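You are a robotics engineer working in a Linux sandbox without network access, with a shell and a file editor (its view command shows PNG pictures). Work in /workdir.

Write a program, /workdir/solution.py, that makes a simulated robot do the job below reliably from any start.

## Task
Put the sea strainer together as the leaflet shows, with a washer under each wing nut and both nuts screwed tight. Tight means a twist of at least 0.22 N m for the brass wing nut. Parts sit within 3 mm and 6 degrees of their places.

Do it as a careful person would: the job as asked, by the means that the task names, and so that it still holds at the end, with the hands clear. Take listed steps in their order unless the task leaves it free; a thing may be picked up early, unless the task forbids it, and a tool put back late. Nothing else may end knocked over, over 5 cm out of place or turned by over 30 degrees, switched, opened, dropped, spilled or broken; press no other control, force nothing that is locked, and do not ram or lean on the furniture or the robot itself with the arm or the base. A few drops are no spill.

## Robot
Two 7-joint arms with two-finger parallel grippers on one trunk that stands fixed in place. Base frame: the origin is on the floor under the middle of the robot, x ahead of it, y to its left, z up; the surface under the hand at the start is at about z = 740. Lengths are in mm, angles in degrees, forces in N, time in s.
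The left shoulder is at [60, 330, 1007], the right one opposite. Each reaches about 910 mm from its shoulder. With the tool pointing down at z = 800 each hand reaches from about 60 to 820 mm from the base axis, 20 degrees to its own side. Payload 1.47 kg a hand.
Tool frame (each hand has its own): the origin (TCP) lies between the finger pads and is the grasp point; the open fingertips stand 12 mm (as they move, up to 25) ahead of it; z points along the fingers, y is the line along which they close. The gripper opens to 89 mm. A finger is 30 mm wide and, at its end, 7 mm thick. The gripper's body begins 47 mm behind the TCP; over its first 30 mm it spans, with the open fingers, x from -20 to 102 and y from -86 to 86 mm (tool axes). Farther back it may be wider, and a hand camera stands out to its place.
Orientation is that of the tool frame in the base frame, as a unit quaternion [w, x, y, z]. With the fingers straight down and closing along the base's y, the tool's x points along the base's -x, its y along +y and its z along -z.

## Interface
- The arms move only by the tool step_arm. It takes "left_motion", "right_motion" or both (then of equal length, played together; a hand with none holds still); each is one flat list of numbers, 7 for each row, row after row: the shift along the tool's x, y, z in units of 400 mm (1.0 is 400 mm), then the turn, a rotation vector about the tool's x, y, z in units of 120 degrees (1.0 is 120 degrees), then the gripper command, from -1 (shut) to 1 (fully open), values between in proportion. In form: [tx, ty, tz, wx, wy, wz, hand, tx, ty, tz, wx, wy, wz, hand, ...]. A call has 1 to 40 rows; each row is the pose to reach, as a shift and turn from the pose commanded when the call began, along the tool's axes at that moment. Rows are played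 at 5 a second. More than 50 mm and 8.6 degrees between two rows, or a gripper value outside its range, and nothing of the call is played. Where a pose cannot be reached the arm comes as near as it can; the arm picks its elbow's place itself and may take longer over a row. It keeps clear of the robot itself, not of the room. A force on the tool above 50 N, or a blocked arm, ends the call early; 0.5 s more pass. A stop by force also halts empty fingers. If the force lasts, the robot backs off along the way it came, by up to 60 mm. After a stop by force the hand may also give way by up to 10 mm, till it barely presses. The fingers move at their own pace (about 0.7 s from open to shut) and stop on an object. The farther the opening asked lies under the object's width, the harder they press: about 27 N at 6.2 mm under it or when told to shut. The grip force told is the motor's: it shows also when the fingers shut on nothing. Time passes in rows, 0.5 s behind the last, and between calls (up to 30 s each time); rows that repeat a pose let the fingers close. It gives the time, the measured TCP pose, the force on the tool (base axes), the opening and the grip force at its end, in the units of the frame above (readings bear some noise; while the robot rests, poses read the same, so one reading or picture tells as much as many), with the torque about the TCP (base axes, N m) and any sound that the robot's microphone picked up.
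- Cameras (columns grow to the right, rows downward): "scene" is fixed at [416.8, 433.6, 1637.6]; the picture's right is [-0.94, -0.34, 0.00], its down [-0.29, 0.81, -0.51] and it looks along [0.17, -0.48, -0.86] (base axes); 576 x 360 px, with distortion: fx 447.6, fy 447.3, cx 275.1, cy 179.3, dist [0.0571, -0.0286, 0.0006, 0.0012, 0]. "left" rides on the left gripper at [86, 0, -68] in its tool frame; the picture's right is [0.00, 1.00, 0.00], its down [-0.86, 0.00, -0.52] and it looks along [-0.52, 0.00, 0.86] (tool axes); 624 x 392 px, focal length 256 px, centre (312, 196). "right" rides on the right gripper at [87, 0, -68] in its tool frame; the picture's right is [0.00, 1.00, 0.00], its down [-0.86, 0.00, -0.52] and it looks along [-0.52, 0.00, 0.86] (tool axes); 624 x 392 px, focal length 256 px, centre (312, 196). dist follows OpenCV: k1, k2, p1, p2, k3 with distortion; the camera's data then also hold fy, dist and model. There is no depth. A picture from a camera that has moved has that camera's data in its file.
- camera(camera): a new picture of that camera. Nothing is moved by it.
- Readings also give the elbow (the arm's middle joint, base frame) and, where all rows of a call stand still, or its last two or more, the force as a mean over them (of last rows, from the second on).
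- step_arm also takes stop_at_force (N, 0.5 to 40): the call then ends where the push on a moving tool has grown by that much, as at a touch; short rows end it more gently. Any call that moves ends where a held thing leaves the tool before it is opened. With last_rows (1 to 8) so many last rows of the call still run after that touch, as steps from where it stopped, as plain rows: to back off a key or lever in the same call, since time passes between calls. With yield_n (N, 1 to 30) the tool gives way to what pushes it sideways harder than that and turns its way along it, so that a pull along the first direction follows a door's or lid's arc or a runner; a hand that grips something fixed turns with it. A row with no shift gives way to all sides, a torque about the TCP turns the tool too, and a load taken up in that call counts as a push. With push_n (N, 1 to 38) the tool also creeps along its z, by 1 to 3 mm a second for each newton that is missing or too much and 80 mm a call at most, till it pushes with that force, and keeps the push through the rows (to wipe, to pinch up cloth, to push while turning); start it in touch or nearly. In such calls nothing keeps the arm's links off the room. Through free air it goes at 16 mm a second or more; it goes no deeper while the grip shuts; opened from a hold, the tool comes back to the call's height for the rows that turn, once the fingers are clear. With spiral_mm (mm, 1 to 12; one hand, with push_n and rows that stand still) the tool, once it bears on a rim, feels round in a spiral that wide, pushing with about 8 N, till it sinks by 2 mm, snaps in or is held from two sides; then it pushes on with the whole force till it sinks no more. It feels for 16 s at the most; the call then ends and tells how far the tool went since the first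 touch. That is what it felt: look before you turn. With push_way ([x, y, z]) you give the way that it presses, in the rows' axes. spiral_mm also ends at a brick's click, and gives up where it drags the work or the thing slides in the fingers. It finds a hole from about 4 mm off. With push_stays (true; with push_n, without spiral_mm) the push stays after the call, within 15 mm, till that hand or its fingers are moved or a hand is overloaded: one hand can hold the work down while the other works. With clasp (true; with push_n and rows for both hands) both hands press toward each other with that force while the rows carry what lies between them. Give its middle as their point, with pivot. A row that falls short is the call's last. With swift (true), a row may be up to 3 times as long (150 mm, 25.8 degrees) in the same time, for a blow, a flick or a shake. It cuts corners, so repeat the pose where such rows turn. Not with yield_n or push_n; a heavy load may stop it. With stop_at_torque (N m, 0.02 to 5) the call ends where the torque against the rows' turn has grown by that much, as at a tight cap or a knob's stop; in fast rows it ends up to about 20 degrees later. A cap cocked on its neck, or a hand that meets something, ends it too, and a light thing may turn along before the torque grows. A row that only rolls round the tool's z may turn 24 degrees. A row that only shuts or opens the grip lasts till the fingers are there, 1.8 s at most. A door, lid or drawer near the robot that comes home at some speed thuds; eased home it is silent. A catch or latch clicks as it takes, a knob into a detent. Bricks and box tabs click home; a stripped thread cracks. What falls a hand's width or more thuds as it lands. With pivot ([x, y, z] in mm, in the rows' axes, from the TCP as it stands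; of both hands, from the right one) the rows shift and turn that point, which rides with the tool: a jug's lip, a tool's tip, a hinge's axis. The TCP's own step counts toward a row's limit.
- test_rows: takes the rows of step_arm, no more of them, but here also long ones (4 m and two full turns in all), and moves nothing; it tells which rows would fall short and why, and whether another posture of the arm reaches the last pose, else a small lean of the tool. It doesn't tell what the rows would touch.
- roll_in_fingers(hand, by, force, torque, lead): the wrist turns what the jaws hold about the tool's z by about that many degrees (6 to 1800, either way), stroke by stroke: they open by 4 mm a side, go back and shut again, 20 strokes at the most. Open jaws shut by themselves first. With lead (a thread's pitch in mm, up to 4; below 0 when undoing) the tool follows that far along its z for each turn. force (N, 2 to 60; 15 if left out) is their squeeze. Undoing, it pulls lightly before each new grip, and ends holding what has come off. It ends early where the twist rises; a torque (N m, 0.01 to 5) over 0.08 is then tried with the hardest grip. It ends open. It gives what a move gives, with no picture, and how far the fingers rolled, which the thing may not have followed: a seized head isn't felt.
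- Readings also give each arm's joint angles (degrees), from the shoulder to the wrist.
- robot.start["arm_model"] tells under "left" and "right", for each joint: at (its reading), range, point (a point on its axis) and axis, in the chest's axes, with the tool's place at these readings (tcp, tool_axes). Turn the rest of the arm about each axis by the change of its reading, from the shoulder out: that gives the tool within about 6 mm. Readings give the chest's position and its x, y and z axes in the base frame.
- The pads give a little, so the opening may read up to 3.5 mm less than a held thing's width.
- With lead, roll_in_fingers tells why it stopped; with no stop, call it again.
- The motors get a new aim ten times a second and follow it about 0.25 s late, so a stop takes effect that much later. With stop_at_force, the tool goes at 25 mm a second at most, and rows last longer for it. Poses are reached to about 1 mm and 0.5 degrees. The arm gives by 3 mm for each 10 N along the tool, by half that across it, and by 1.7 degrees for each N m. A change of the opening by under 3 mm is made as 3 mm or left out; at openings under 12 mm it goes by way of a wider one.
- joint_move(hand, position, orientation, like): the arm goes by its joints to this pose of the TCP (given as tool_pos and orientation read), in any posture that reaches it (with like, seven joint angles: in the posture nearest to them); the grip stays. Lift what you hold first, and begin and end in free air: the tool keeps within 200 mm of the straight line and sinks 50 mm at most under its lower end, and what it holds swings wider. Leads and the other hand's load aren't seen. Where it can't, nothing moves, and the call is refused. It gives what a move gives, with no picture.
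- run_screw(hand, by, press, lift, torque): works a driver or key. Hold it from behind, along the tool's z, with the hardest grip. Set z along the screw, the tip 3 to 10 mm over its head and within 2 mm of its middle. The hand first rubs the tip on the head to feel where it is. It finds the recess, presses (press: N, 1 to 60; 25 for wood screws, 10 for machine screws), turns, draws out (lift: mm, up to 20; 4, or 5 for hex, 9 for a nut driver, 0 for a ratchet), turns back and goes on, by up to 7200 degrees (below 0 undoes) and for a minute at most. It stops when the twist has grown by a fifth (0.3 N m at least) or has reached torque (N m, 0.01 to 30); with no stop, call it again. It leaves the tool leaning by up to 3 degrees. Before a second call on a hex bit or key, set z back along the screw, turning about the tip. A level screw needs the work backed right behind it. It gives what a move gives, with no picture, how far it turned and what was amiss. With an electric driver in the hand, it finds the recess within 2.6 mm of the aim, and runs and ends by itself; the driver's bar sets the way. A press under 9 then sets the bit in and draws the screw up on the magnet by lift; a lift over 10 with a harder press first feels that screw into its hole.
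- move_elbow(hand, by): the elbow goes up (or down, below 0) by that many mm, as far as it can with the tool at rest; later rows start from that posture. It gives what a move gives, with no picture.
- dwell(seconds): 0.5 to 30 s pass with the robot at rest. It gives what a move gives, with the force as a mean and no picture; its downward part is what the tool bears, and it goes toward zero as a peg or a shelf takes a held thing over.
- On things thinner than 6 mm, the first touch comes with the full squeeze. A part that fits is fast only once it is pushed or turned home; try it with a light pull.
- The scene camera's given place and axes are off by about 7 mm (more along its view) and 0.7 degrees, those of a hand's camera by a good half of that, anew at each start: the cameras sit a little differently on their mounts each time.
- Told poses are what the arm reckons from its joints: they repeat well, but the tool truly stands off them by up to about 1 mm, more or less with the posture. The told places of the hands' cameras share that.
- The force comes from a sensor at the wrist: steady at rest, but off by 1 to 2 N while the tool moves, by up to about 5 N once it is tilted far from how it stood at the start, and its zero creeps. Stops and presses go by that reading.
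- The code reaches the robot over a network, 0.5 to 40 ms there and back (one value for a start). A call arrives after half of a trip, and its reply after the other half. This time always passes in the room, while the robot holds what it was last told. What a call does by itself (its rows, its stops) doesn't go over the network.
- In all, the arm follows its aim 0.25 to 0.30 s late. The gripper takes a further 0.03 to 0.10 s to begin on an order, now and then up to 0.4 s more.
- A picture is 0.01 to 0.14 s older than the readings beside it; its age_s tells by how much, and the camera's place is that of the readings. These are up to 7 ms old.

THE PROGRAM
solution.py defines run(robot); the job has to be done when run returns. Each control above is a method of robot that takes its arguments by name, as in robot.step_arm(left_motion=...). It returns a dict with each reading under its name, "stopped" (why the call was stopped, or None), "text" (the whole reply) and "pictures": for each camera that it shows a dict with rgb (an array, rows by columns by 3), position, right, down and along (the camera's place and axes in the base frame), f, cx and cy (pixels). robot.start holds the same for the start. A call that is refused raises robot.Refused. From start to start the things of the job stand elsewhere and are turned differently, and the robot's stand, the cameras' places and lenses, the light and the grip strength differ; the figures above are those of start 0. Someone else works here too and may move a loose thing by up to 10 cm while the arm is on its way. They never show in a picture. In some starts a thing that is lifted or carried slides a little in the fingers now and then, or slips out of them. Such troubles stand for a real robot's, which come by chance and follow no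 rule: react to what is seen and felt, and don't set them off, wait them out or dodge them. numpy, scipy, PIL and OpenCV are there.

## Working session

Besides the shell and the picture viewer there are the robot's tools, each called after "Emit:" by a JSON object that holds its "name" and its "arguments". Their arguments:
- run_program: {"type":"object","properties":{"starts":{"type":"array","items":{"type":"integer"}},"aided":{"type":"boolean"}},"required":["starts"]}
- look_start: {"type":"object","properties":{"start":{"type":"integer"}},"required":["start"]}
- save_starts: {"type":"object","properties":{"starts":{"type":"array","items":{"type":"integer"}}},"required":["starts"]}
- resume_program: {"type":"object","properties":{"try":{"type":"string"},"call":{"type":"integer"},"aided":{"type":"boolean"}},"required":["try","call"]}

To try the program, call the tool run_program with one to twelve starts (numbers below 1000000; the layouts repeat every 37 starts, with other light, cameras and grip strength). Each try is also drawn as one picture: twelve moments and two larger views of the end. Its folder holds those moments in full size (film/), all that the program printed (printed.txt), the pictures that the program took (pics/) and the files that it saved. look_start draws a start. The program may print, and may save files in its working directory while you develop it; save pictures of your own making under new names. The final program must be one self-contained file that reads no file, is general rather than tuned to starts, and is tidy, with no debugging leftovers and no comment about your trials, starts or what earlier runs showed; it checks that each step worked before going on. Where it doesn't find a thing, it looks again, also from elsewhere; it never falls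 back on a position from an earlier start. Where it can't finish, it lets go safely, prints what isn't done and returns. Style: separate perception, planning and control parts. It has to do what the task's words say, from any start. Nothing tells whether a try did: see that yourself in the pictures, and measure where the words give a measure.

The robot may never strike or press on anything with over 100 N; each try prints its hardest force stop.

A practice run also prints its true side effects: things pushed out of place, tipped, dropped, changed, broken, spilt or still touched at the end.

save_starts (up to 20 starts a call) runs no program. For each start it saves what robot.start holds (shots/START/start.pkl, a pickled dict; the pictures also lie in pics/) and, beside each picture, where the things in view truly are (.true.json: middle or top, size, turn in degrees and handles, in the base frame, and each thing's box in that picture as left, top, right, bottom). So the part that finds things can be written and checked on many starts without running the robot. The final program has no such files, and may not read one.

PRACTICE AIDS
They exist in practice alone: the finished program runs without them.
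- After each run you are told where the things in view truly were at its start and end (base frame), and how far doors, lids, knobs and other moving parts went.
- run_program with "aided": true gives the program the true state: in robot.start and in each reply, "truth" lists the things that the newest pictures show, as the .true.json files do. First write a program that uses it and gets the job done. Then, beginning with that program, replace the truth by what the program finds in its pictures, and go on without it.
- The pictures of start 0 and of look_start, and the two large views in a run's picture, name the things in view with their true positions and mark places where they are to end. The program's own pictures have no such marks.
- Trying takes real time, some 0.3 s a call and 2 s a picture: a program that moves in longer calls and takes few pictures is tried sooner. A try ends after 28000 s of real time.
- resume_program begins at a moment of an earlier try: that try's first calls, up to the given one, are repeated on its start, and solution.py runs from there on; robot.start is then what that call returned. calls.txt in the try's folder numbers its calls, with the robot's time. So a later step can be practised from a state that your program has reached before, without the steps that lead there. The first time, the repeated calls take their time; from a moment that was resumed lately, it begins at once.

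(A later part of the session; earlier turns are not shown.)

Emit:
{"name": "resume_program", "arguments": {"try": "041_start201", "call": 437, "aided": true}}

```text
start 201: the program ran to its end; ended at 692 s after 78 calls; force stops 0; side effects: none; picture: runs/042_start201/film.png
truly, at the start (base frame, mm): strainer basket middle [447.0, -176.0, 783.0], turned -114.0 degrees; lid seal middle [501.0, 264.0, 742.0], turned -114.0 degrees; clear lid middle [476.0, 59.0, 758.0], turned 18.0 degrees; lid yoke middle [667.0, -310.0, 747.0], turned -97.0 degrees; steel washer middle [585.0, -192.0, 749.0], turned -90.0 degrees; steel washer middle [585.0, -248.0, 749.0], turned -90.0 degrees; brass wing nut middle [521.0, -359.0, 749.0], turned -45.0 degrees; brass wing nut middle [474.0, -287.0, 749.0], turned 66.0 degrees
truly, at the end (base frame, mm): lid seal middle [571.0, -40.0, 822.0], turned -128.0 degrees; clear lid middle [570.0, -40.0, 835.0], turned 19.0 degrees; lid yoke middle [571.0, -40.0, 835.0], turned -90.0 degrees; steel washer middle [570.0, 27.0, 840.0], turned 111.0 degrees; steel washer middle [570.0, -108.0, 840.0], turned -159.0 degrees; brass wing nut middle [521.0, -359.0, 749.0], turned -45.0 degrees; brass wing nut middle [474.0, -287.0, 749.0], turned 66.0 degrees
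```

```bash
cd /workdir; cut -c1-200 runs/042_start201/log.txt
```

```text
[0] == install ('washer', -1) clock 574.4 real 278 cpu 1
[0]   study washer
[6]   lost washer v0 [511.9 -71.  742.2]
[12]   fallen washer [0, 1, 2] 0.92 [511.4 -71.7 742. ] tl1 | err[-0.6 -0.7  1. ] tl0
[16]   pressed [ 448.9 -107.2  765.4] [1.4 1.6 3.6]
[17]   wipe True left [501.7 -77.3 767.8] hd120 ln30 [-52. -30.   0.]
[20]   untwist left [ 21.2 -51.  -26.3 134.9 -20.3  92.4  25.9] -> [-24.9 -42.9   1.5 136.    1.   87.   -0.7]
[23]   hover True 105.0 right [ 461.9 -112.7  768.9] hd-74 ln54 w22 c112
[27]   untwist right [ 51.9 -67.3 -37.2 132.6 -35.3 106.1 -55.4] -> [ -20.   -43.    -1.7  136.    -1.3   87.2 -100.9]
[29]   hover True 52.0 right [ 465.2 -109.4  769.3] hd-74 ln54 w22 c100
[30] take v4 right [ 465.1 -108.4  768.5] hd-75 ln54 seats w22 e0 c99 sc0.85 [462.2 -97.7 741.5] tl0 | err[0.2 1.3 0.5] tl0
[33]   pressed [ 465.5 -107.9  766.2] [-0.6 -0.1  6.4]
[34]   pressed [ 467.1 -108.8  766.1] [ 0.5 -0.3  7.9]
[34]   closed 0.0 22.3 z 766.1 F [ 0.5 -0.3  7.9]
Trying again: the fingers did not close on the washer.
[39]   hover True 105.0 right [454.5 -89.9 768.5] hd135 ln54 w22 c112
[43]   hover True 52.0 right [464.2 -93.8 767.8] hd-75 ln54 w22 c105
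[44] take v6 right [464.3 -93.5 768.9] hd-75 ln54 seats w22 e0 c99 sc0.72 [461.4 -82.8 741.9] tl0 | err[-1.6 -0.8  0.9] tl0
[47]   pressed [464.4 -93.  766. ] [-2.4 -1.4  7.1]
[48]   pressed [465.  -93.3 766.3] [-1.3 -1.8  8.2]
[48]   closed 22.4 26.8 z 766.3 F [-1.3 -1.8  8.2]
[49]     STOP stopped in row 3 (right hand): the held thing left the tool; the commanded pose is now the measured one
Trying again: the washer slipped out of the fingers.
[49]   lost washer v6 [461.  -82.7 749.4]
[56]   hover True 105.0 right [422.7   1.4 768.4] hd-60 ln46 w22 c107
[59]   hover True 52.0 right [422.6   1.9 769.1] hd-60 ln46 w22 c107
[60] take v9 right [422.7   2.2 768.6] hd-60 ln46 seats w22 e0 c107 sc0.93 [419.2   8.3 740.3] tl0 | err[-0.8  1.3 -0.7] tl0
[63]   pressed [423.3   3.  767.3] [-0.2 -0.2  6.2]
[64]   pressed [423.3   2.8 767.6] [-1.2 -1.9  7.1]
[64]   closed 21.9 27.9 z 767.6 F [-1.2 -1.9  7.1]
[66]   held v10 0.98/0.8 slid [-0.3  0.9  0.3] [-0.   0.2 -0.6] [419.9   8.8 770.4] tl1 | err[-1.1  0.8 -1.6] tl0
[69]   held v11 0.96/0.8 slid [-0.2 -0.2  0.6] [-0.  -0.6  0.4] [ 569.6 -107.4  866.3] tl1 | err[-0.4  1.6 -1.7] tl1
[72]   insert True [ 569.  -114.   874.9] hd-90 ln46 off [0.4 0.4 0.9] F [-0.4 -0.4 -0.5] gap 21.9
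[72]   let_go [ 569.4 -113.6  875.8] hd-90 ln46 gap 21.9 F [-0.4 -0.4 -0.5]
[76]   on_seat v12 0.98/1.0 [ 0.3  0.3 -0.3] [ 569.9 -106.2  839.4] tl0 | err[-0.1  1.8 -0.6] tl0
Not done: the nut is not in its place; the nut is not in its place; a wing nut is not tight; a wing nut is not tight.
[78] == end clock 692.1 real 347 cpu 6
[78] == end rss 189
```

```bash
cd /workdir; wc -l src/*.py; for f in src/p*.py; do awk 'length>120' $f; done; cat build.py; ls runs | tail -20
```

```text
   221 src/p0_base.py
   483 src/p1_see.py
   276 src/p2_world.py
   572 src/p3_plan.py
   214 src/p4_ctl.py
   613 src/p5_job.py
  2379 total
import glob,sys
s=''.join(open(f).read() for f in sorted(glob.glob('/workdir/src/p*.py')))
open('/workdir/dev/sol.py','w').write(s)
for f in sys.argv[1:]:
    if f!='final': s+='\n\n'+open(f).read()
if sys.argv[1:]: open('/workdir/solution.py','w').write(s)
038_start151
038_start152
039_start150
040_start179
040_start181
040_start183
040_start184
040_start191
040_start194
040_start197
040_start198
041_start200
041_start201
041_start202
041_start203
041_start204
041_start205
041_start206
041_start207
042_start201
```

```bash
cd /workdir; cat src/p0_base.py src/p1_see.py
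```

```text
"""Assemble the sea strainer: basket, seal, lid, yoke, two washers and two wing nuts.

Perception fits models of the parts to the pictures, planning picks a hand, a grip and a free way,
control plays the moves, and the job runs the leaflet's steps and checks each of them.
Lengths are in mm, angles in degrees; a pose is a 4 x 4 matrix in the base frame.
"""
import functools
import itertools
from collections import namedtuple
from dataclasses import dataclass, replace

import cv2
import numpy as np
from scipy.spatial.transform import Rotation

# ======================================================================================
# Geometry
# ======================================================================================

HANDS = ("left", "right")
TABLE_Z = 740.0
UP = np.array([0.0, 0.0, 1.0])


def pose(rotation=np.eye(3), position=(0, 0, 0)):
    matrix = np.eye(4)
    matrix[:3, :3], matrix[:3, 3] = rotation, position
    return matrix


def shift(x=0.0, y=0.0, z=0.0):
    return pose(position=(x, y, z))


def turn(x=0.0, y=0.0, z=0.0):
    """The turn by a rotation vector."""
    return pose(cv2.Rodrigues(np.radians([x, y, z]))[0])


def turn_about(point, vector):
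    return shift(*point) @ turn(*vector) @ shift(*-np.asarray(point))


def inverse(matrix):
    return pose(matrix[:3, :3].T, -matrix[:3, :3].T @ matrix[:3, 3])


def apply(matrix, points):
    return np.asarray(points) @ matrix[:3, :3].T + matrix[:3, 3]


def rotation_vector(matrix):
    return Rotation.from_matrix(matrix[:3, :3]).as_rotvec(degrees=True)


def norm(vector):
    return np.linalg.norm(vector, axis=-1)


def unit(vector):
    return vector / (norm(vector)[..., None] + 1e-12)


def bearing(vector):
    return float(np.degrees(np.arctan2(vector[1], vector[0])))


def tilt(matrix):
    """The angle between a pose's z axis and the upright."""
    return float(np.degrees(np.arccos(np.clip(matrix[2, 2], -1, 1))))


def wrap(angle, period=360.0):
    return (angle + period / 2) % period - period / 2


def swing(source, target):
    """The rotation vector of the shortest turn from one direction to another."""
    axis = np.cross(source, target)
    return unit(axis) * np.degrees(np.arctan2(norm(axis), np.dot(source, target)))


def mean_pose(poses):
    attitude = Rotation.from_matrix([matrix[:3, :3] for matrix in poses]).mean()
    return pose(attitude.as_matrix(), np.mean([matrix[:3, 3] for matrix in poses], axis=0))


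def ramp(value, low, high):
    return np.clip((value - low) / (high - low), 0, 1)


# ======================================================================================
# Models of the parts and of the gripper
# ======================================================================================

BRONZE, BRASS, STEEL, BLACK, BLUE, MESH = range(1, 7)

STUD_Y, STUD_TOP, LIP_TOP = 68.0, 117.0, 84.0
THREAD_PITCH = 1.25
LEAFLET_WIDTH, LEAFLET_LENGTH, LEAFLET_SLOPE = 420.0, 297.0, 60.0
LEAFLET_FACE = shift(z=4.0) @ turn(y=-LEAFLET_SLOPE)


class Shape:
    """A rigid thing as a union of convex solids, each given by its corners and its material."""

    def __init__(self, solids):
        self.points = np.vstack([corners for corners, _ in solids])
        self.materials = np.array([material for _, material in solids])
        self.counts = np.array([len(corners) for corners, _ in solids])
        self.starts = np.cumsum(self.counts) - self.counts
        self.middle = (self.points.min(0) + self.points.max(0)) / 2
        self.radius = norm(self.points - self.middle).max()

    def cloud(self):
        """Points inside the shape, in such an order that any first few are spread evenly through it."""
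        solids = np.split(self.points, self.starts[1:])
        inner = np.vstack([corners + share * (corners.mean(0) - corners) for corners in solids for share in (0.2, 0.6)])
        chosen, distances = [inner[0]], np.inf
        while len(chosen) < 160:
            distances = np.minimum(distances, norm(inner - chosen[-1]))
            chosen.append(inner[distances.argmax()])
        return np.array(chosen)


def circle(radius, sides=32, centre=(0, 0)):
    """A polygon that keeps as close to the circle as it can."""
    angles = np.linspace(0, 2 * np.pi, sides, endpoint=False)
    radius = radius * 3 / (1 + 2 * np.cos(np.pi / sides))
    return radius * np.c_[np.cos(angles), np.sin(angles)] + centre


def rectangle(width, length, corner=0.5):
    rim = circle(corner, 16)
    return rim + np.sign(rim + 1e-9) * (width / 2 - corner, length / 2 - corner)


def prism(outline, low, high, material, layers=1, place=np.eye(4), top=None):
    top = outline if top is None else top
    rims = [np.c_[outline + (top - outline) * t, np.full(len(outline), low + (high - low) * t)]
            for t in np.linspace(0, 1, layers + 1)]
    return [(apply(place, np.vstack(pair)), material) for pair in zip(rims, rims[1:])]


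def ring(outer, inner, low, high, material, sides=32, centre=(0, 0)):
    a, b = circle(outer, sides, centre), circle(inner, sides, centre)
    return [prism(np.array([a[i - 1], a[i], b[i], b[i - 1]]), low, high, material)[0] for i in range(sides)]


def box(x, y, z):
    return [(np.array(list(itertools.product(x, y, z)), float), BLACK)]


def body_shape():
    solids = prism(rectangle(90.5, 110.5, 2.5), 0, 6, BRONZE) + prism(circle(39.7), 6, 70, BRONZE, 6)
    solids += ring(48, 35, 70, 79.3, BRONZE) + ring(37, 35, 80, LIP_TOP, BRONZE, 24)
    for side, height in ((1, 49.0), (-1, 29.0)):
        outlet = shift(z=height) @ turn(y=90 * side)
        solids += prism(circle(11.6, 16), 51, 82, BRASS, place=outlet)
        solids += prism(circle(16.4, 6), 36, 51, BRASS, place=outlet)
        solids += prism(rectangle(24.4, 44, 10) + (0, side * 58), 69.8, 78.8, BRONZE)
        solids += prism(circle(3.9, 12, (0, side * STUD_Y)), 79, STUD_TOP, STEEL, 10)
        for x in (-36, 36):
            solids += prism(circle(4.5, 6, (x, side * 46)), 6, 12, STEEL)
    return Shape(solids)


def yoke_shape():
    solids = ring(35, 26, 0, 8, BRONZE)
    for side in (1, -1):
        solids += ring(12, 4.8, 0, 8, BRONZE, 16, (0, side * STUD_Y))
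        for x, y in (((-12, 12), (29, 63.2)), ((-12, -4.8), (60, STUD_Y)), ((4.8, 12), (60, STUD_Y))):
            solids.append((box(x, np.array(y) * side, (0, 8))[0][0], BRONZE))
    return Shape(solids)


def nut_shape():
    wing = np.array([(7.2, 1.6), (15.7, 6.1), (18.3, 14.3), (19.1, 17.3), (18.1, 20.3), (14.1, 21.6), (11, 20.5),
                     (7, 9.9)])
    solids = ring(8.9, 3.8, 0, 11.3, BRASS, 14)
    for side in (1, -1):
        solids += prism(wing * (side, 1), -2.3, 2.3, BRASS, place=turn(x=90))
    return Shape(solids)


SHAPES = {
    "body": body_shape(),
    "basket": Shape(prism(circle(29.8), 0, 54, MESH, 5) + prism(circle(33.2), 54.5, 56, STEEL)
                    + prism(rectangle(7.6, 23.6, 1.5), 67.3, 85.3, BLACK, 2)),
    "seal": Shape(ring(45.8, 37.8, 0, 3.6, BLACK, 36)),
    "lid": Shape(prism(circle(32), 0, 7, BLUE) + prism(circle(45.8, 40), 7, 13, BLUE)
                 + prism(circle(25), 13, 34.8, BLUE, 3, top=circle(22.7))),
    "yoke": yoke_shape(),
    "washer": Shape(ring(11.9, 4.7, 0, 1.6, STEEL, 18)),
    "nut": nut_shape(),
}

# The height of each part's foot over the body's foot, once it is in its place.
SEAT_HEIGHT = {"basket": 14.0, "seal": 80.0, "lid": 77.0, "yoke": 91.0, "washer": 99.0, "nut": 101.0}


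def tip_reach(gap):
    """How far the fingertips stand ahead of the TCP at an opening."""
    return -29.7 + 55 * np.sqrt(1 - ((gap / 2 - 9) / 55) ** 2)


def finger_boxes(gap):
    """Boxes (x, y and z ranges in the tool frame) round the two fingers and their links."""
    tip, half, boxes = tip_reach(gap), gap / 2, []
    for side in (1, -1):
        boxes.append(((-15, 15), (side * half, side * (half + 7)), (tip - 8, tip)))
        boxes.append(((-15, 15), (side * half, side * (half + 12)), (tip - 38, tip - 8)))
        boxes.append(((-17, 17), (side * half, side * (half + 24)), (tip - 54, tip - 38)))
        boxes.append(((-17, 17), (side * min(half, 10), side * (half + 46)), (-80, tip - 54)))
    return boxes


PALM_BOXES = [((-24, 24), (-50, 50), (-75, -47)), ((-38, 38), (-50, 50), (-170, -75)),
              ((70, 107), (-18, 18), (-97, -58)), ((36, 80), (-10, 10), (-125, -85)),
              ((-57, -33), (-18, 18), (-117, -74))]


# ======================================================================================
# Perception: pictures, and models fitted to them
# ======================================================================================

BENCH = ((210.0, 1050.0), (-650.0, 650.0))
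HIDDEN = 255

Match = namedtuple("Match", "points pixels normals weights seen support fill ground")
Fit = namedtuple("Fit", "pose score seen ground foot", defaults=(0.0, 0.0, 0.0, 0.0))


def on_bench(points):
    (near, far), (right, left) = BENCH
    return (points[..., 0] > near) & (points[..., 0] < far) & (points[..., 1] > right) & (points[..., 1] < left)


def grow(mask, radius):
    disc = cv2.getStructuringElement(cv2.MORPH_ELLIPSE, (2 * radius + 1,) * 2)
    return cv2.dilate(mask.view(np.uint8) if mask.dtype == bool else mask, disc).astype(mask.dtype)


def sample(image, pixels):
    return cv2.remap(image, pixels.astype(np.float32), None, cv2.INTER_LINEAR, borderMode=cv2.BORDER_REPLICATE)


def look_up(image, pixels, outside):
    column, row = np.round(pixels[..., 0]).astype(int), np.round(pixels[..., 1]).astype(int)
    inside = (column >= 0) & (column < image.shape[1]) & (row >= 0) & (row < image.shape[0])
    return np.where(inside, image[row * inside, column * inside], outside)


def fill_hull(image, pixels, value):
    corners = np.round(np.clip(pixels, -1e4, 1e4) * 16).astype(np.int32)
    cv2.fillConvexPoly(image, cv2.convexHull(corners), value, shift=4)


class Camera:
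    """What is learnt about a hand's camera: how it truly sits, and how it sees the bench top."""

    def __init__(self):
        self.correction = np.eye(4)
        self.calibrated = False
        self.table_colour = None


class View:
    """One picture, with a map for each material of how much each pixel looks like it."""

    def __init__(self, picture, camera, tool, gap):
        self.camera, self.tool = camera, tool
        self.rgb = picture["rgb"].astype(np.float32)
        self.size = np.array(self.rgb.shape[1::-1])
        self.focal, self.centre = picture["f"], np.array([picture["cx"], picture["cy"]]) - 0.5
        axes = Rotation.from_matrix(np.array([picture["right"], picture["down"], picture["along"]]).T)
        self.told = pose(axes.as_matrix(), picture["position"])
        self.fingers = self._finger_mask(gap)
        self._classify()

    @property
    def place(self):
        return self.told @ self.camera.correction

    def project(self, points, place=None):
        local = apply(inverse(self.place if place is None else place), points)
        return local[..., :2] / np.maximum(local[..., 2:], 5.0) * self.focal + self.centre

    def scale(self, point):
        """Pixels to a millimetre at a point."""
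        return self.focal / max(apply(inverse(self.place), point)[2], 5.0)

    def meet_level(self, pixels, height):
        """Where the rays through pixels come down to a height."""
        place = self.place
        rays = (pixels - self.centre) / self.focal @ place[:3, :2].T + place[:3, 2]
        return place[:3, 3] + rays * ((height - place[2, 3]) / np.minimum(rays[..., 2], -1e-3))[..., None]

    def _finger_mask(self, gap):
        mask = np.zeros(self.rgb.shape[:2], np.uint8)
        for ranges in finger_boxes(gap) + PALM_BOXES[:1]:
            fill_hull(mask, self.project(apply(self.tool, list(itertools.product(*ranges)))), 1)
        return grow(mask > 0, 3 if self.camera.calibrated else 11)

    def _classify(self):
        red, green, blue = cv2.split(np.log(cv2.GaussianBlur(self.rgb, (0, 0), 0.8) + 8))
        colour = cv2.merge([red - green, blue - green, green])
        colour -= self._table_colours(colour)
        warmth = 0.45 * colour[..., 0] - 0.89 * colour[..., 1]
        blueness = -colour[..., 0] - 0.45 * colour[..., 1]
        darkness = -colour[..., 2]
        warm = ramp(warmth, 0.06, 0.2)
        blue = ramp(blueness, 0.04, 0.14) * ramp(-warmth, 0.05, 0.15) * (1 - ramp(blueness, 0.5, 0.65))
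        steel = ramp(-warmth, 0.025, 0.1) * (1 - ramp(blueness, 0.1, 0.2))
        brass = warm * ramp(blueness / np.maximum(warmth, 0.1), -0.19, -0.07)
        self.likeness = {BRONZE: warm, BRASS: brass, BLUE: blue, STEEL: steel,
                         BLACK: ramp(darkness, 0.3, 0.8) * (1 - warm),
                         MESH: np.maximum(ramp(darkness, 0.2, 0.45) * (1 - warm) * (1 - blue), steel)}
        self.table = (np.hypot(warmth, blueness) < 0.08) & (darkness < 0.8)
        self.pale = (warmth < -0.08) & (darkness < 0.9)

    def _table_colours(self, colour):
        """The colour that the bare bench top would have at each pixel."""
        coarse = colour[2::4, 2::4]
        pixels = np.dstack(np.meshgrid(np.arange(2, self.size[0], 4), np.arange(2, self.size[1], 4)))
        usable = on_bench(self.meet_level(pixels, TABLE_Z)) & ~self.fingers[2::4, 2::4] & (coarse[..., 2] > 3.8)
        tint = self.camera.table_colour
        if tint is None:
            counts = np.histogram2d(*coarse[usable][:, :2].T, 50, [(-0.5, 0.5)] * 2)[0]
            counts = cv2.GaussianBlur(counts, (0, 0), 0.8)
            peaks = np.argwhere((counts == grow(counts, 2)) & (counts > 0.3 * counts.max())) * 0.02 - 0.49
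            tint = max(peaks, key=lambda peak: peak[0] - 2 * peak[1])
        for radius in (0.1, 0.06, 0.05):
            near = usable & (norm(coarse[..., :2] - tint) < radius)
            if near.sum() > 300:
                tint = np.median(coarse[near][:, :2], axis=0)
        self.camera.table_colour = tint
        level = np.median(coarse[near][:, 2]) if near.any() else np.median(coarse[..., 2])
        weight = (near & (coarse[..., 2] > level - 0.35)).astype(np.float32)
        total = cv2.GaussianBlur(coarse * weight[..., None], (0, 0), 7) + 0.01 * np.float32([*tint, level])
        local = total / (cv2.GaussianBlur(weight, (0, 0), 7)[..., None] + 0.01)
        return cv2.resize(local, tuple(self.size), interpolation=cv2.INTER_LINEAR)


def paint(view, models, corner=(0, 0), size=None, zoom=1.0):
    """Draws (kind, pose) models as the view would see them: 8 * (index + 1) + material at each pixel."""
    size = view.size if size is None else size
    solids = []
    for index, (kind, place) in enumerate(models):
        shape = SHAPES[kind]
        points = apply(place, shape.points)
        pixels = (view.project(points) - corner) * zoom
        shown = ((np.maximum.reduceat(pixels, shape.starts) > 0).all(1)
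                 & (np.minimum.reduceat(pixels, shape.starts) < size).all(1))
        front = unit(view.place[:3, 3] - points.mean(0)) if kind == "basket" and tilt(place) > 45 else UP
        heights = points[:, 2].mean() + np.add.reduceat((points - points.mean(0)) @ front, shape.starts) / shape.counts
< truncated lines 358-427 >
... clear.sum() < 12:
        return None
    areas = {material: labels == 8 + material for material in np.unique(materials)}
    area = sum(mask.sum() for mask in areas.values())
    fill = sum(window(view.likeness[material])[mask].sum() for material, mask in areas.items()) / area
    low = pixels.min(0)
    whole = paint(view, [(kind, place)], low, np.full(2, 100), 98 / np.ptp(pixels, axis=0).max())
    seen = area / zoom ** 2 / (np.count_nonzero(whole) * (np.ptp(pixels, axis=0).max() / 98) ** 2)
    around = look_up(view.table, (pixels + 4 * normals)[clear & (beyond == 0)], False)
    points, pixels, normals = points[clear], pixels[clear], normals[clear]
    offsets, strength = find_edges(view, pixels, normals, materials[clear], reach)
    weights = ramp(strength, 4, 25)
    tolerance = 0.7 + 0.45 * view.scale(place[:3, 3])
    support = np.mean(ramp(strength, 4, 12) * np.exp(-0.5 * (offsets / tolerance) ** 2))
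    return Match(points, pixels + normals * offsets[:, None], normals, weights, min(seen, 1.0), support, fill,
                 around.mean() if len(around) else 1.0)


def misses(view, found, place, camera_place=None):
    return ((view.project(apply(place, found.points), camera_place) - found.pixels) * found.normals).sum(1)


def robust_step(residuals, values, spreads, weights, width):
    """One linearised step of a robust least-squares fit whose values are expected near zero."""
    base = residuals(values)
    slopes = np.array([(residuals(values + 0.01 * axis) - base) / 0.01 for axis in np.eye(len(values))]).T
    prior, change = 2.0 / np.asarray(spreads, float) ** 2, np.zeros(len(values))
    for _ in range(5):
        left = base + slopes @ change
        trust = weights / (1 + (left / width) ** 2)
        change -= np.linalg.solve(slopes.T @ (slopes * trust[:, None]) + np.diag(prior),
                                  slopes.T @ (trust * left) + prior * (values + change))
    return values + change


def score_of(found):
    return found.support * ramp(found.fill, 0.15, 0.6)


def merit(found):
    """Ranks rival fits: the more of a model shows the better, and one that lies under the bench top is suspect."""
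    return found.score * found.seen ** 0.25 - 0.3 * ramp(-found.foot, 3, 9)


def fit(views, kind, guess, spreads, others, reach=5.0, axes=np.eye(4)):
    """Fits a model's pose to views; spreads tell how far it may shift and turn along the given axes."""
    frame = pose(axes[:3, :3], apply(guess, SHAPES[kind].middle))
    local = inverse(frame) @ guess

    def placed(values):
        return frame @ shift(*values[:3]) @ turn(*values[3:]) @ local

    def residuals(trial):
        return np.concatenate([misses(view, found, placed(trial)) for view, found in pairs])

    values = np.zeros(6)
    for width in np.geomspace(max(reach, 2.0), 2.0, 2 + int(np.sqrt(3 * reach))):
        pairs = [(view, match(view, kind, placed(values), others, width)) for view in views]
        pairs = [(view, found) for view, found in pairs if found]
        if not pairs:
            return Fit(guess)
        weights = np.concatenate([found.weights for _, found in pairs])
        values = robust_step(residuals, values, spreads, weights, width / 2.5)
    finals = [found for found in (match(view, kind, placed(values), others, 2.5) for view in views) if found]
    if not finals:
        return Fit(guess)
    seen = [found.seen for found in finals]
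    score = np.average([score_of(found) for found in finals], weights=seen)
    foot = apply(placed(values), SHAPES[kind].points)[:, 2].min() - TABLE_Z
    return Fit(placed(values), score, max(seen), max(found.ground for found in finals), foot)


def calibrate(views, body, others):
    """Finds how a camera truly sits on its hand, from views of the body; returns the body's pose."""
    camera = views[0].camera
    body = pose(body[:3, :3], (*body[:2, 3], TABLE_Z))

    def placed(values):
        return shift(*values[6:9]) @ body @ turn(z=values[9]), shift(*values[:3]) @ turn(*values[3:6])

    starts = [fit([view], "body", body, (8, 8, 4, 1, 1, 3), others, 12.0) for view in views]
    pairs = [(view, match(view, "body", start.pose, others, 2.0)) for view, start in zip(views, starts)]
    values = np.zeros(10)
    for width in (6.0, 3.0, 2.0, 2.0):
        pairs = [(view, found) for view, found in pairs if found and found.support > 0.3]
        if len(pairs) < 2:
            return None

        def residuals(trial):
            place, correction = placed(trial)
            return np.concatenate([misses(view, found, place, view.told @ correction) for view, found in pairs])

        values = robust_step(residuals, values, (1.5, 1.5, 1.5, 0.2, 0.2, 0.2, 10, 10, 0.15, 5),
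                             np.concatenate([found.weights for _, found in pairs]), width / 2.5)
        place, camera.correction = placed(values)
        pairs = [(view, match(view, "body", place, others, 3.0)) for view, _ in pairs]
    camera.calibrated = True
    return place


def leaflet_rim(inset):
    """Points that far inside the leaflet's foot and sides, in the frame of its foot's middle."""
    half = LEAFLET_WIDTH / 2 - inset
    foot = [(inset, y, 0) for y in np.linspace(-185, 185, 8)]
    return apply(LEAFLET_FACE, foot + [(x, y, 0) for x in (40, 90, 140) for y in (half, -half)])


def find_leaflet(views):
    """The pose of the leaflet's foot, x pointing behind it; None if the views do not show it well."""
    votes = [np.where(view.fingers, 0, view.pale.astype(int) - view.table) for view in views]

    def agreement(spots, yaw, inset):
        inside, outside = (spots[:, None] + apply(turn(z=yaw), leaflet_rim(side * inset)) for side in (1, -1))
        return np.array([look_up(vote, view.project(inside), 0) - look_up(vote, view.project(outside), 0)
                         for view, vote in zip(views, votes)])

    spot, yaw = np.array([600.0, 0.0, TABLE_Z]), 0.0
    for step, count, swivel in ((24.0, 17, 10.5), (10.0, 4, 3.0), (4.0, 4, 1.0)):
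        offsets = np.arange(-count, count + 1)
        spots = spot + step * np.array(list(itertools.product(offsets, offsets, [0])))
        yaws = yaw + swivel * offsets
        totals = np.array([agreement(spots, turned, step).sum((0, 2)) for turned in yaws])
        best = np.unravel_index(totals.argmax(), totals.shape)
        yaw, spot = yaws[best[0]], spots[best[1]]
    pairs = agreement(spot[None], yaw, 8.0)
    return shift(*spot) @ turn(z=yaw) if (pairs == 2).sum() > 28 + 3 * (pairs < 0).sum() else None


def lying(kind, attitude):
    """The pose of a part at rest on the level z = 0 in an attitude, with its middle over the origin."""
    points = apply(attitude, SHAPES[kind].points)
    return shift(*-apply(attitude, SHAPES[kind].middle)[:2], -points[:, 2].min()) @ attitude


def resting_poses(kind, attitudes, period):
    return [turn(z=yaw) @ lying(kind, attitude) for attitude in attitudes for yaw in np.arange(0, period, 12.0)]


RESTING = {
    "body": resting_poses("body", [turn()], 360),
    "yoke": resting_poses("yoke", [turn()], 180),
    "lid": resting_poses("lid", [turn(), turn(x=180)], 1) + resting_poses("lid", [turn(x=132)], 360),
    "basket": resting_poses("basket", [turn()], 180)
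    + resting_poses("basket", [turn(x=87), turn(x=87) @ turn(z=90)], 360),
    "seal": resting_poses("seal", [turn()], 1),
    "nut": resting_poses("nut", [turn(x=tip) @ turn(z=roll) for tip, roll in
                                 ((90, 0), (90, 21), (90, -21), (121, 0))], 360)
    + resting_poses("nut", [turn()], 180),
    "washer": resting_poses("washer", [turn()], 1),
}
MAIN_MATERIAL = {"body": BRONZE, "yoke": BRONZE, "lid": BLUE, "basket": MESH, "seal": BLACK, "nut": BRASS,
                 "washer": STEEL}
LOOKALIKES = {BRONZE: (BRONZE, BRASS), STEEL: (STEEL, MESH), MESH: (MESH, STEEL, BLACK), BLACK: (BLACK, MESH)}
LOOSE_SPREADS = {"body": (10, 10, 2, 0.3, 0.3, 10), "yoke": (10, 10, 4, 4, 4, 10), "lid": (10, 10, 2, 2, 2, 0.01),
                 "basket": (10, 10, 1, 1, 1, 25), "seal": (10, 10, 4, 4, 4, 0.01), "nut": (6, 6, 1, 5, 5, 10),
                 "washer": (6, 6, 2, 1.5, 1.5, 0.01)}


def patches(view, kind, covered, height):
    """The places of patches of a part's colour and about its size that no known thing accounts for."""
    radius = SHAPES[kind].radius
    mask = (view.likeness[MAIN_MATERIAL[kind]] > 0.5) & ~covered
    if kind == "basket":
        mask = (view.likeness[STEEL] > 0.8) & ~covered
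    count, _, stats, _ = cv2.connectedComponentsWithStats(grow(mask, 1).view(np.uint8))
    for left, top, width, depth, area in stats[1:]:
        point = view.meet_level(np.array([left + width / 2, top + depth / 2]), height)
        span = 2 * radius * view.scale(point)
        if on_bench(point) and span > 11 and 0.35 * span < max(width, depth) < 2.2 * span and area > 0.05 * span ** 2:
            yield point


def accounted_for(view, models, leaflet=None):
    """Where a view shows the fingers, a known part or the leaflet."""
    painted = paint(view, models)
    if leaflet is not None:
        corners = [(x, y * LEAFLET_WIDTH / 2, 0) for x in (0, LEAFLET_LENGTH) for y in (1, -1)]
        fill_hull(painted, view.project(apply(leaflet @ LEAFLET_FACE, corners)), 1)
    return view.fingers | grow(painted > 0, 2 if view.camera.calibrated else 5)


def best_resting_poses(view, kind, covered, point, level):
    """The resting poses near a point whose silhouettes cover the most of the part's colour."""
    shape = SHAPES[kind]
    zoom = 20 / (shape.radius * view.scale(point))
    corner = view.project(point) - 48 / zoom
    evidence = np.where(covered, 0, 2 * view.likeness[MAIN_MATERIAL[kind]] - 1).astype(np.float32)
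    evidence = cv2.warpAffine(evidence, zoom * np.array([[1, 0, -corner[0]], [0, 1, -corner[1]]]), (97, 97))
    ranked = []
    for resting in RESTING[kind]:
        place = shift(*point[:2], level) @ resting
        stencil = paint(view, [(kind, place)], corner + 16 / zoom, (65, 65), zoom) > 0
        _, cover, _, at = cv2.minMaxLoc(cv2.matchTemplate(evidence, stencil.astype(np.float32), cv2.TM_CCORR))
        moved = view.meet_level(view.project(point) + (np.array(at) - 16) / zoom, point[2]) - point
        if cover > 0.1 * stencil.sum():
            ranked.append((cover, shift(*moved) @ place))
    ranked.sort(key=lambda entry: -entry[0])
    chosen = []
    for _, place in ranked:
        if all(norm(rotation_vector(inverse(place) @ other)) > 19 for other in chosen):
            chosen.append(place)
        if len(chosen) == {"nut": 5, "basket": 4}.get(kind, 2):
            break
    return chosen


def search(view, kind, others, leaflet=None, wanted=lambda point: True):
    """All fits of a part that may be resting on the bench in this view, the best first."""
    covered = accounted_for(view, others, leaflet)
    height = TABLE_Z + (55.0 if kind == "basket" else apply(RESTING[kind][0], SHAPES[kind].middle)[2])
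    fits = []
    for point in filter(wanted, patches(view, kind, covered, height)):
        reach = np.clip(0.12 * SHAPES[kind].radius * view.scale(point), 3, 8)
        tries = [fit([view], kind, guess, LOOSE_SPREADS[kind], others, reach)
                 for guess in best_resting_poses(view, kind, covered, point, TABLE_Z)]
        fits += sorted(tries, key=merit)[-1:]
    return sorted(fits, key=lambda found: -found.score)


def colour_votes(view, kind, others):
    """Above 0 where a pixel has a part's colour that no known thing accounts for, below 0 where it has another."""
    material, painted = MAIN_MATERIAL[kind], paint(view, others) % 8
    doubt = np.where(painted > 0, 0.3, 1.0)
    explained = grow(np.isin(painted, LOOKALIKES.get(material, material)), 2)
    return np.where(view.fingers | explained, 0, (1 + doubt) * view.likeness[material] - doubt)


def likely_poses(views, kind, others, near):
    """Poses of any attitude near a point that put a part where the views show its colour, the best first."""
    maps = [colour_votes(view, kind, others) for view in views]
    shape, chance = SHAPES[kind], np.random.default_rng(len(views))
    cloud = shape.cloud[:48] - shape.middle

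    def votes(points):
        seen = sum(look_up(image, view.project(points), 0) for view, image in zip(views, maps))
        return np.where(points[..., 2] > TABLE_Z - 1, seen, -len(views))

    def rating(attitudes, middles):
        return votes(cloud @ np.swapaxes(attitudes, -1, -2) + middles[..., None, :]).mean(-1)

    spots = (*near[:2], TABLE_Z) + chance.uniform((-130, -130, 0), (130, 130, 150), (300000, 3))
    spots = spots[np.argsort(-votes(spots))[(600 * chance.random(12000) ** 2).astype(int)]]
    attitudes = Rotation.from_quat(chance.normal(size=(len(spots), 4))).as_matrix()
    middles = spots - (attitudes @ chance.choice(cloud, len(spots))[..., None])[..., 0]
    for count, spread in zip((150, 80, 50, 30, 20, 12, 12, 12), np.geomspace(0.25, 0.03, 8)):
        best = np.argsort(-rating(attitudes, middles))[:count]
        steps = spread * chance.normal(size=(2, 50, count, 3)) * np.linspace(0, 1.3, 50)[:, None, None]
        attitudes = Rotation.from_rotvec(steps[0].reshape(-1, 3)).as_matrix().reshape(50, count, 3, 3) @ attitudes[best]
        middles = middles[best] + 0.5 * shape.radius * steps[1]
        climbed = rating(attitudes, middles).argmax(0), np.arange(count)
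        attitudes, middles = attitudes[climbed], middles[climbed]
    ratings = rating(attitudes, middles)
    return [pose(attitudes[i], middles[i]) @ shift(*-shape.middle) for i in np.argsort(-ratings) if ratings[i] > 0.3]


def look_alikes(kind, place):
    """The poses that a part's colour alone does not tell apart; one that is the same on both faces is taken face up."""
    if kind == "basket":
        return [place @ turn(z=spin) for spin in range(0, 180, 30)]
    flipped = place @ turn_about((0, 0, 10) if kind == "lid" else SHAPES[kind].middle, (0, 180, 0))
    if kind == "lid" and place[2, 3] < TABLE_Z + 70:
        return [place, flipped]
    return [flipped if kind != "nut" and tilt(place) > 90 else place]


def locate(views, kind, others, near, hunch):
    """The best fit to views from several sides of a part that may lean or hang in any way near a point."""
    def best_of(guesses):
        reach = 10.0 if kind in ("lid", "basket") else 5.0
        return max((fit(views, kind, guess, (4, 4, 4, 8, 8, 8), others, reach) for guess in guesses),
                   key=lambda found: merit(found) - 0.06 * ramp(found.foot, 3, 15))

    likely = likely_poses(views, kind, others, near)[:8]
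    rough = best_of([hunch] + [look_alikes(kind, guess)[0] for guess in likely]).pose
    middle = apply(rough, SHAPES[kind].middle)
    resting = [guess for view in views[-4:] if view.scale(middle) < 5
               for guess in best_resting_poses(view, kind, accounted_for(view, others), middle, TABLE_Z)]
    return best_of(look_alikes(kind, rough) + resting)
```

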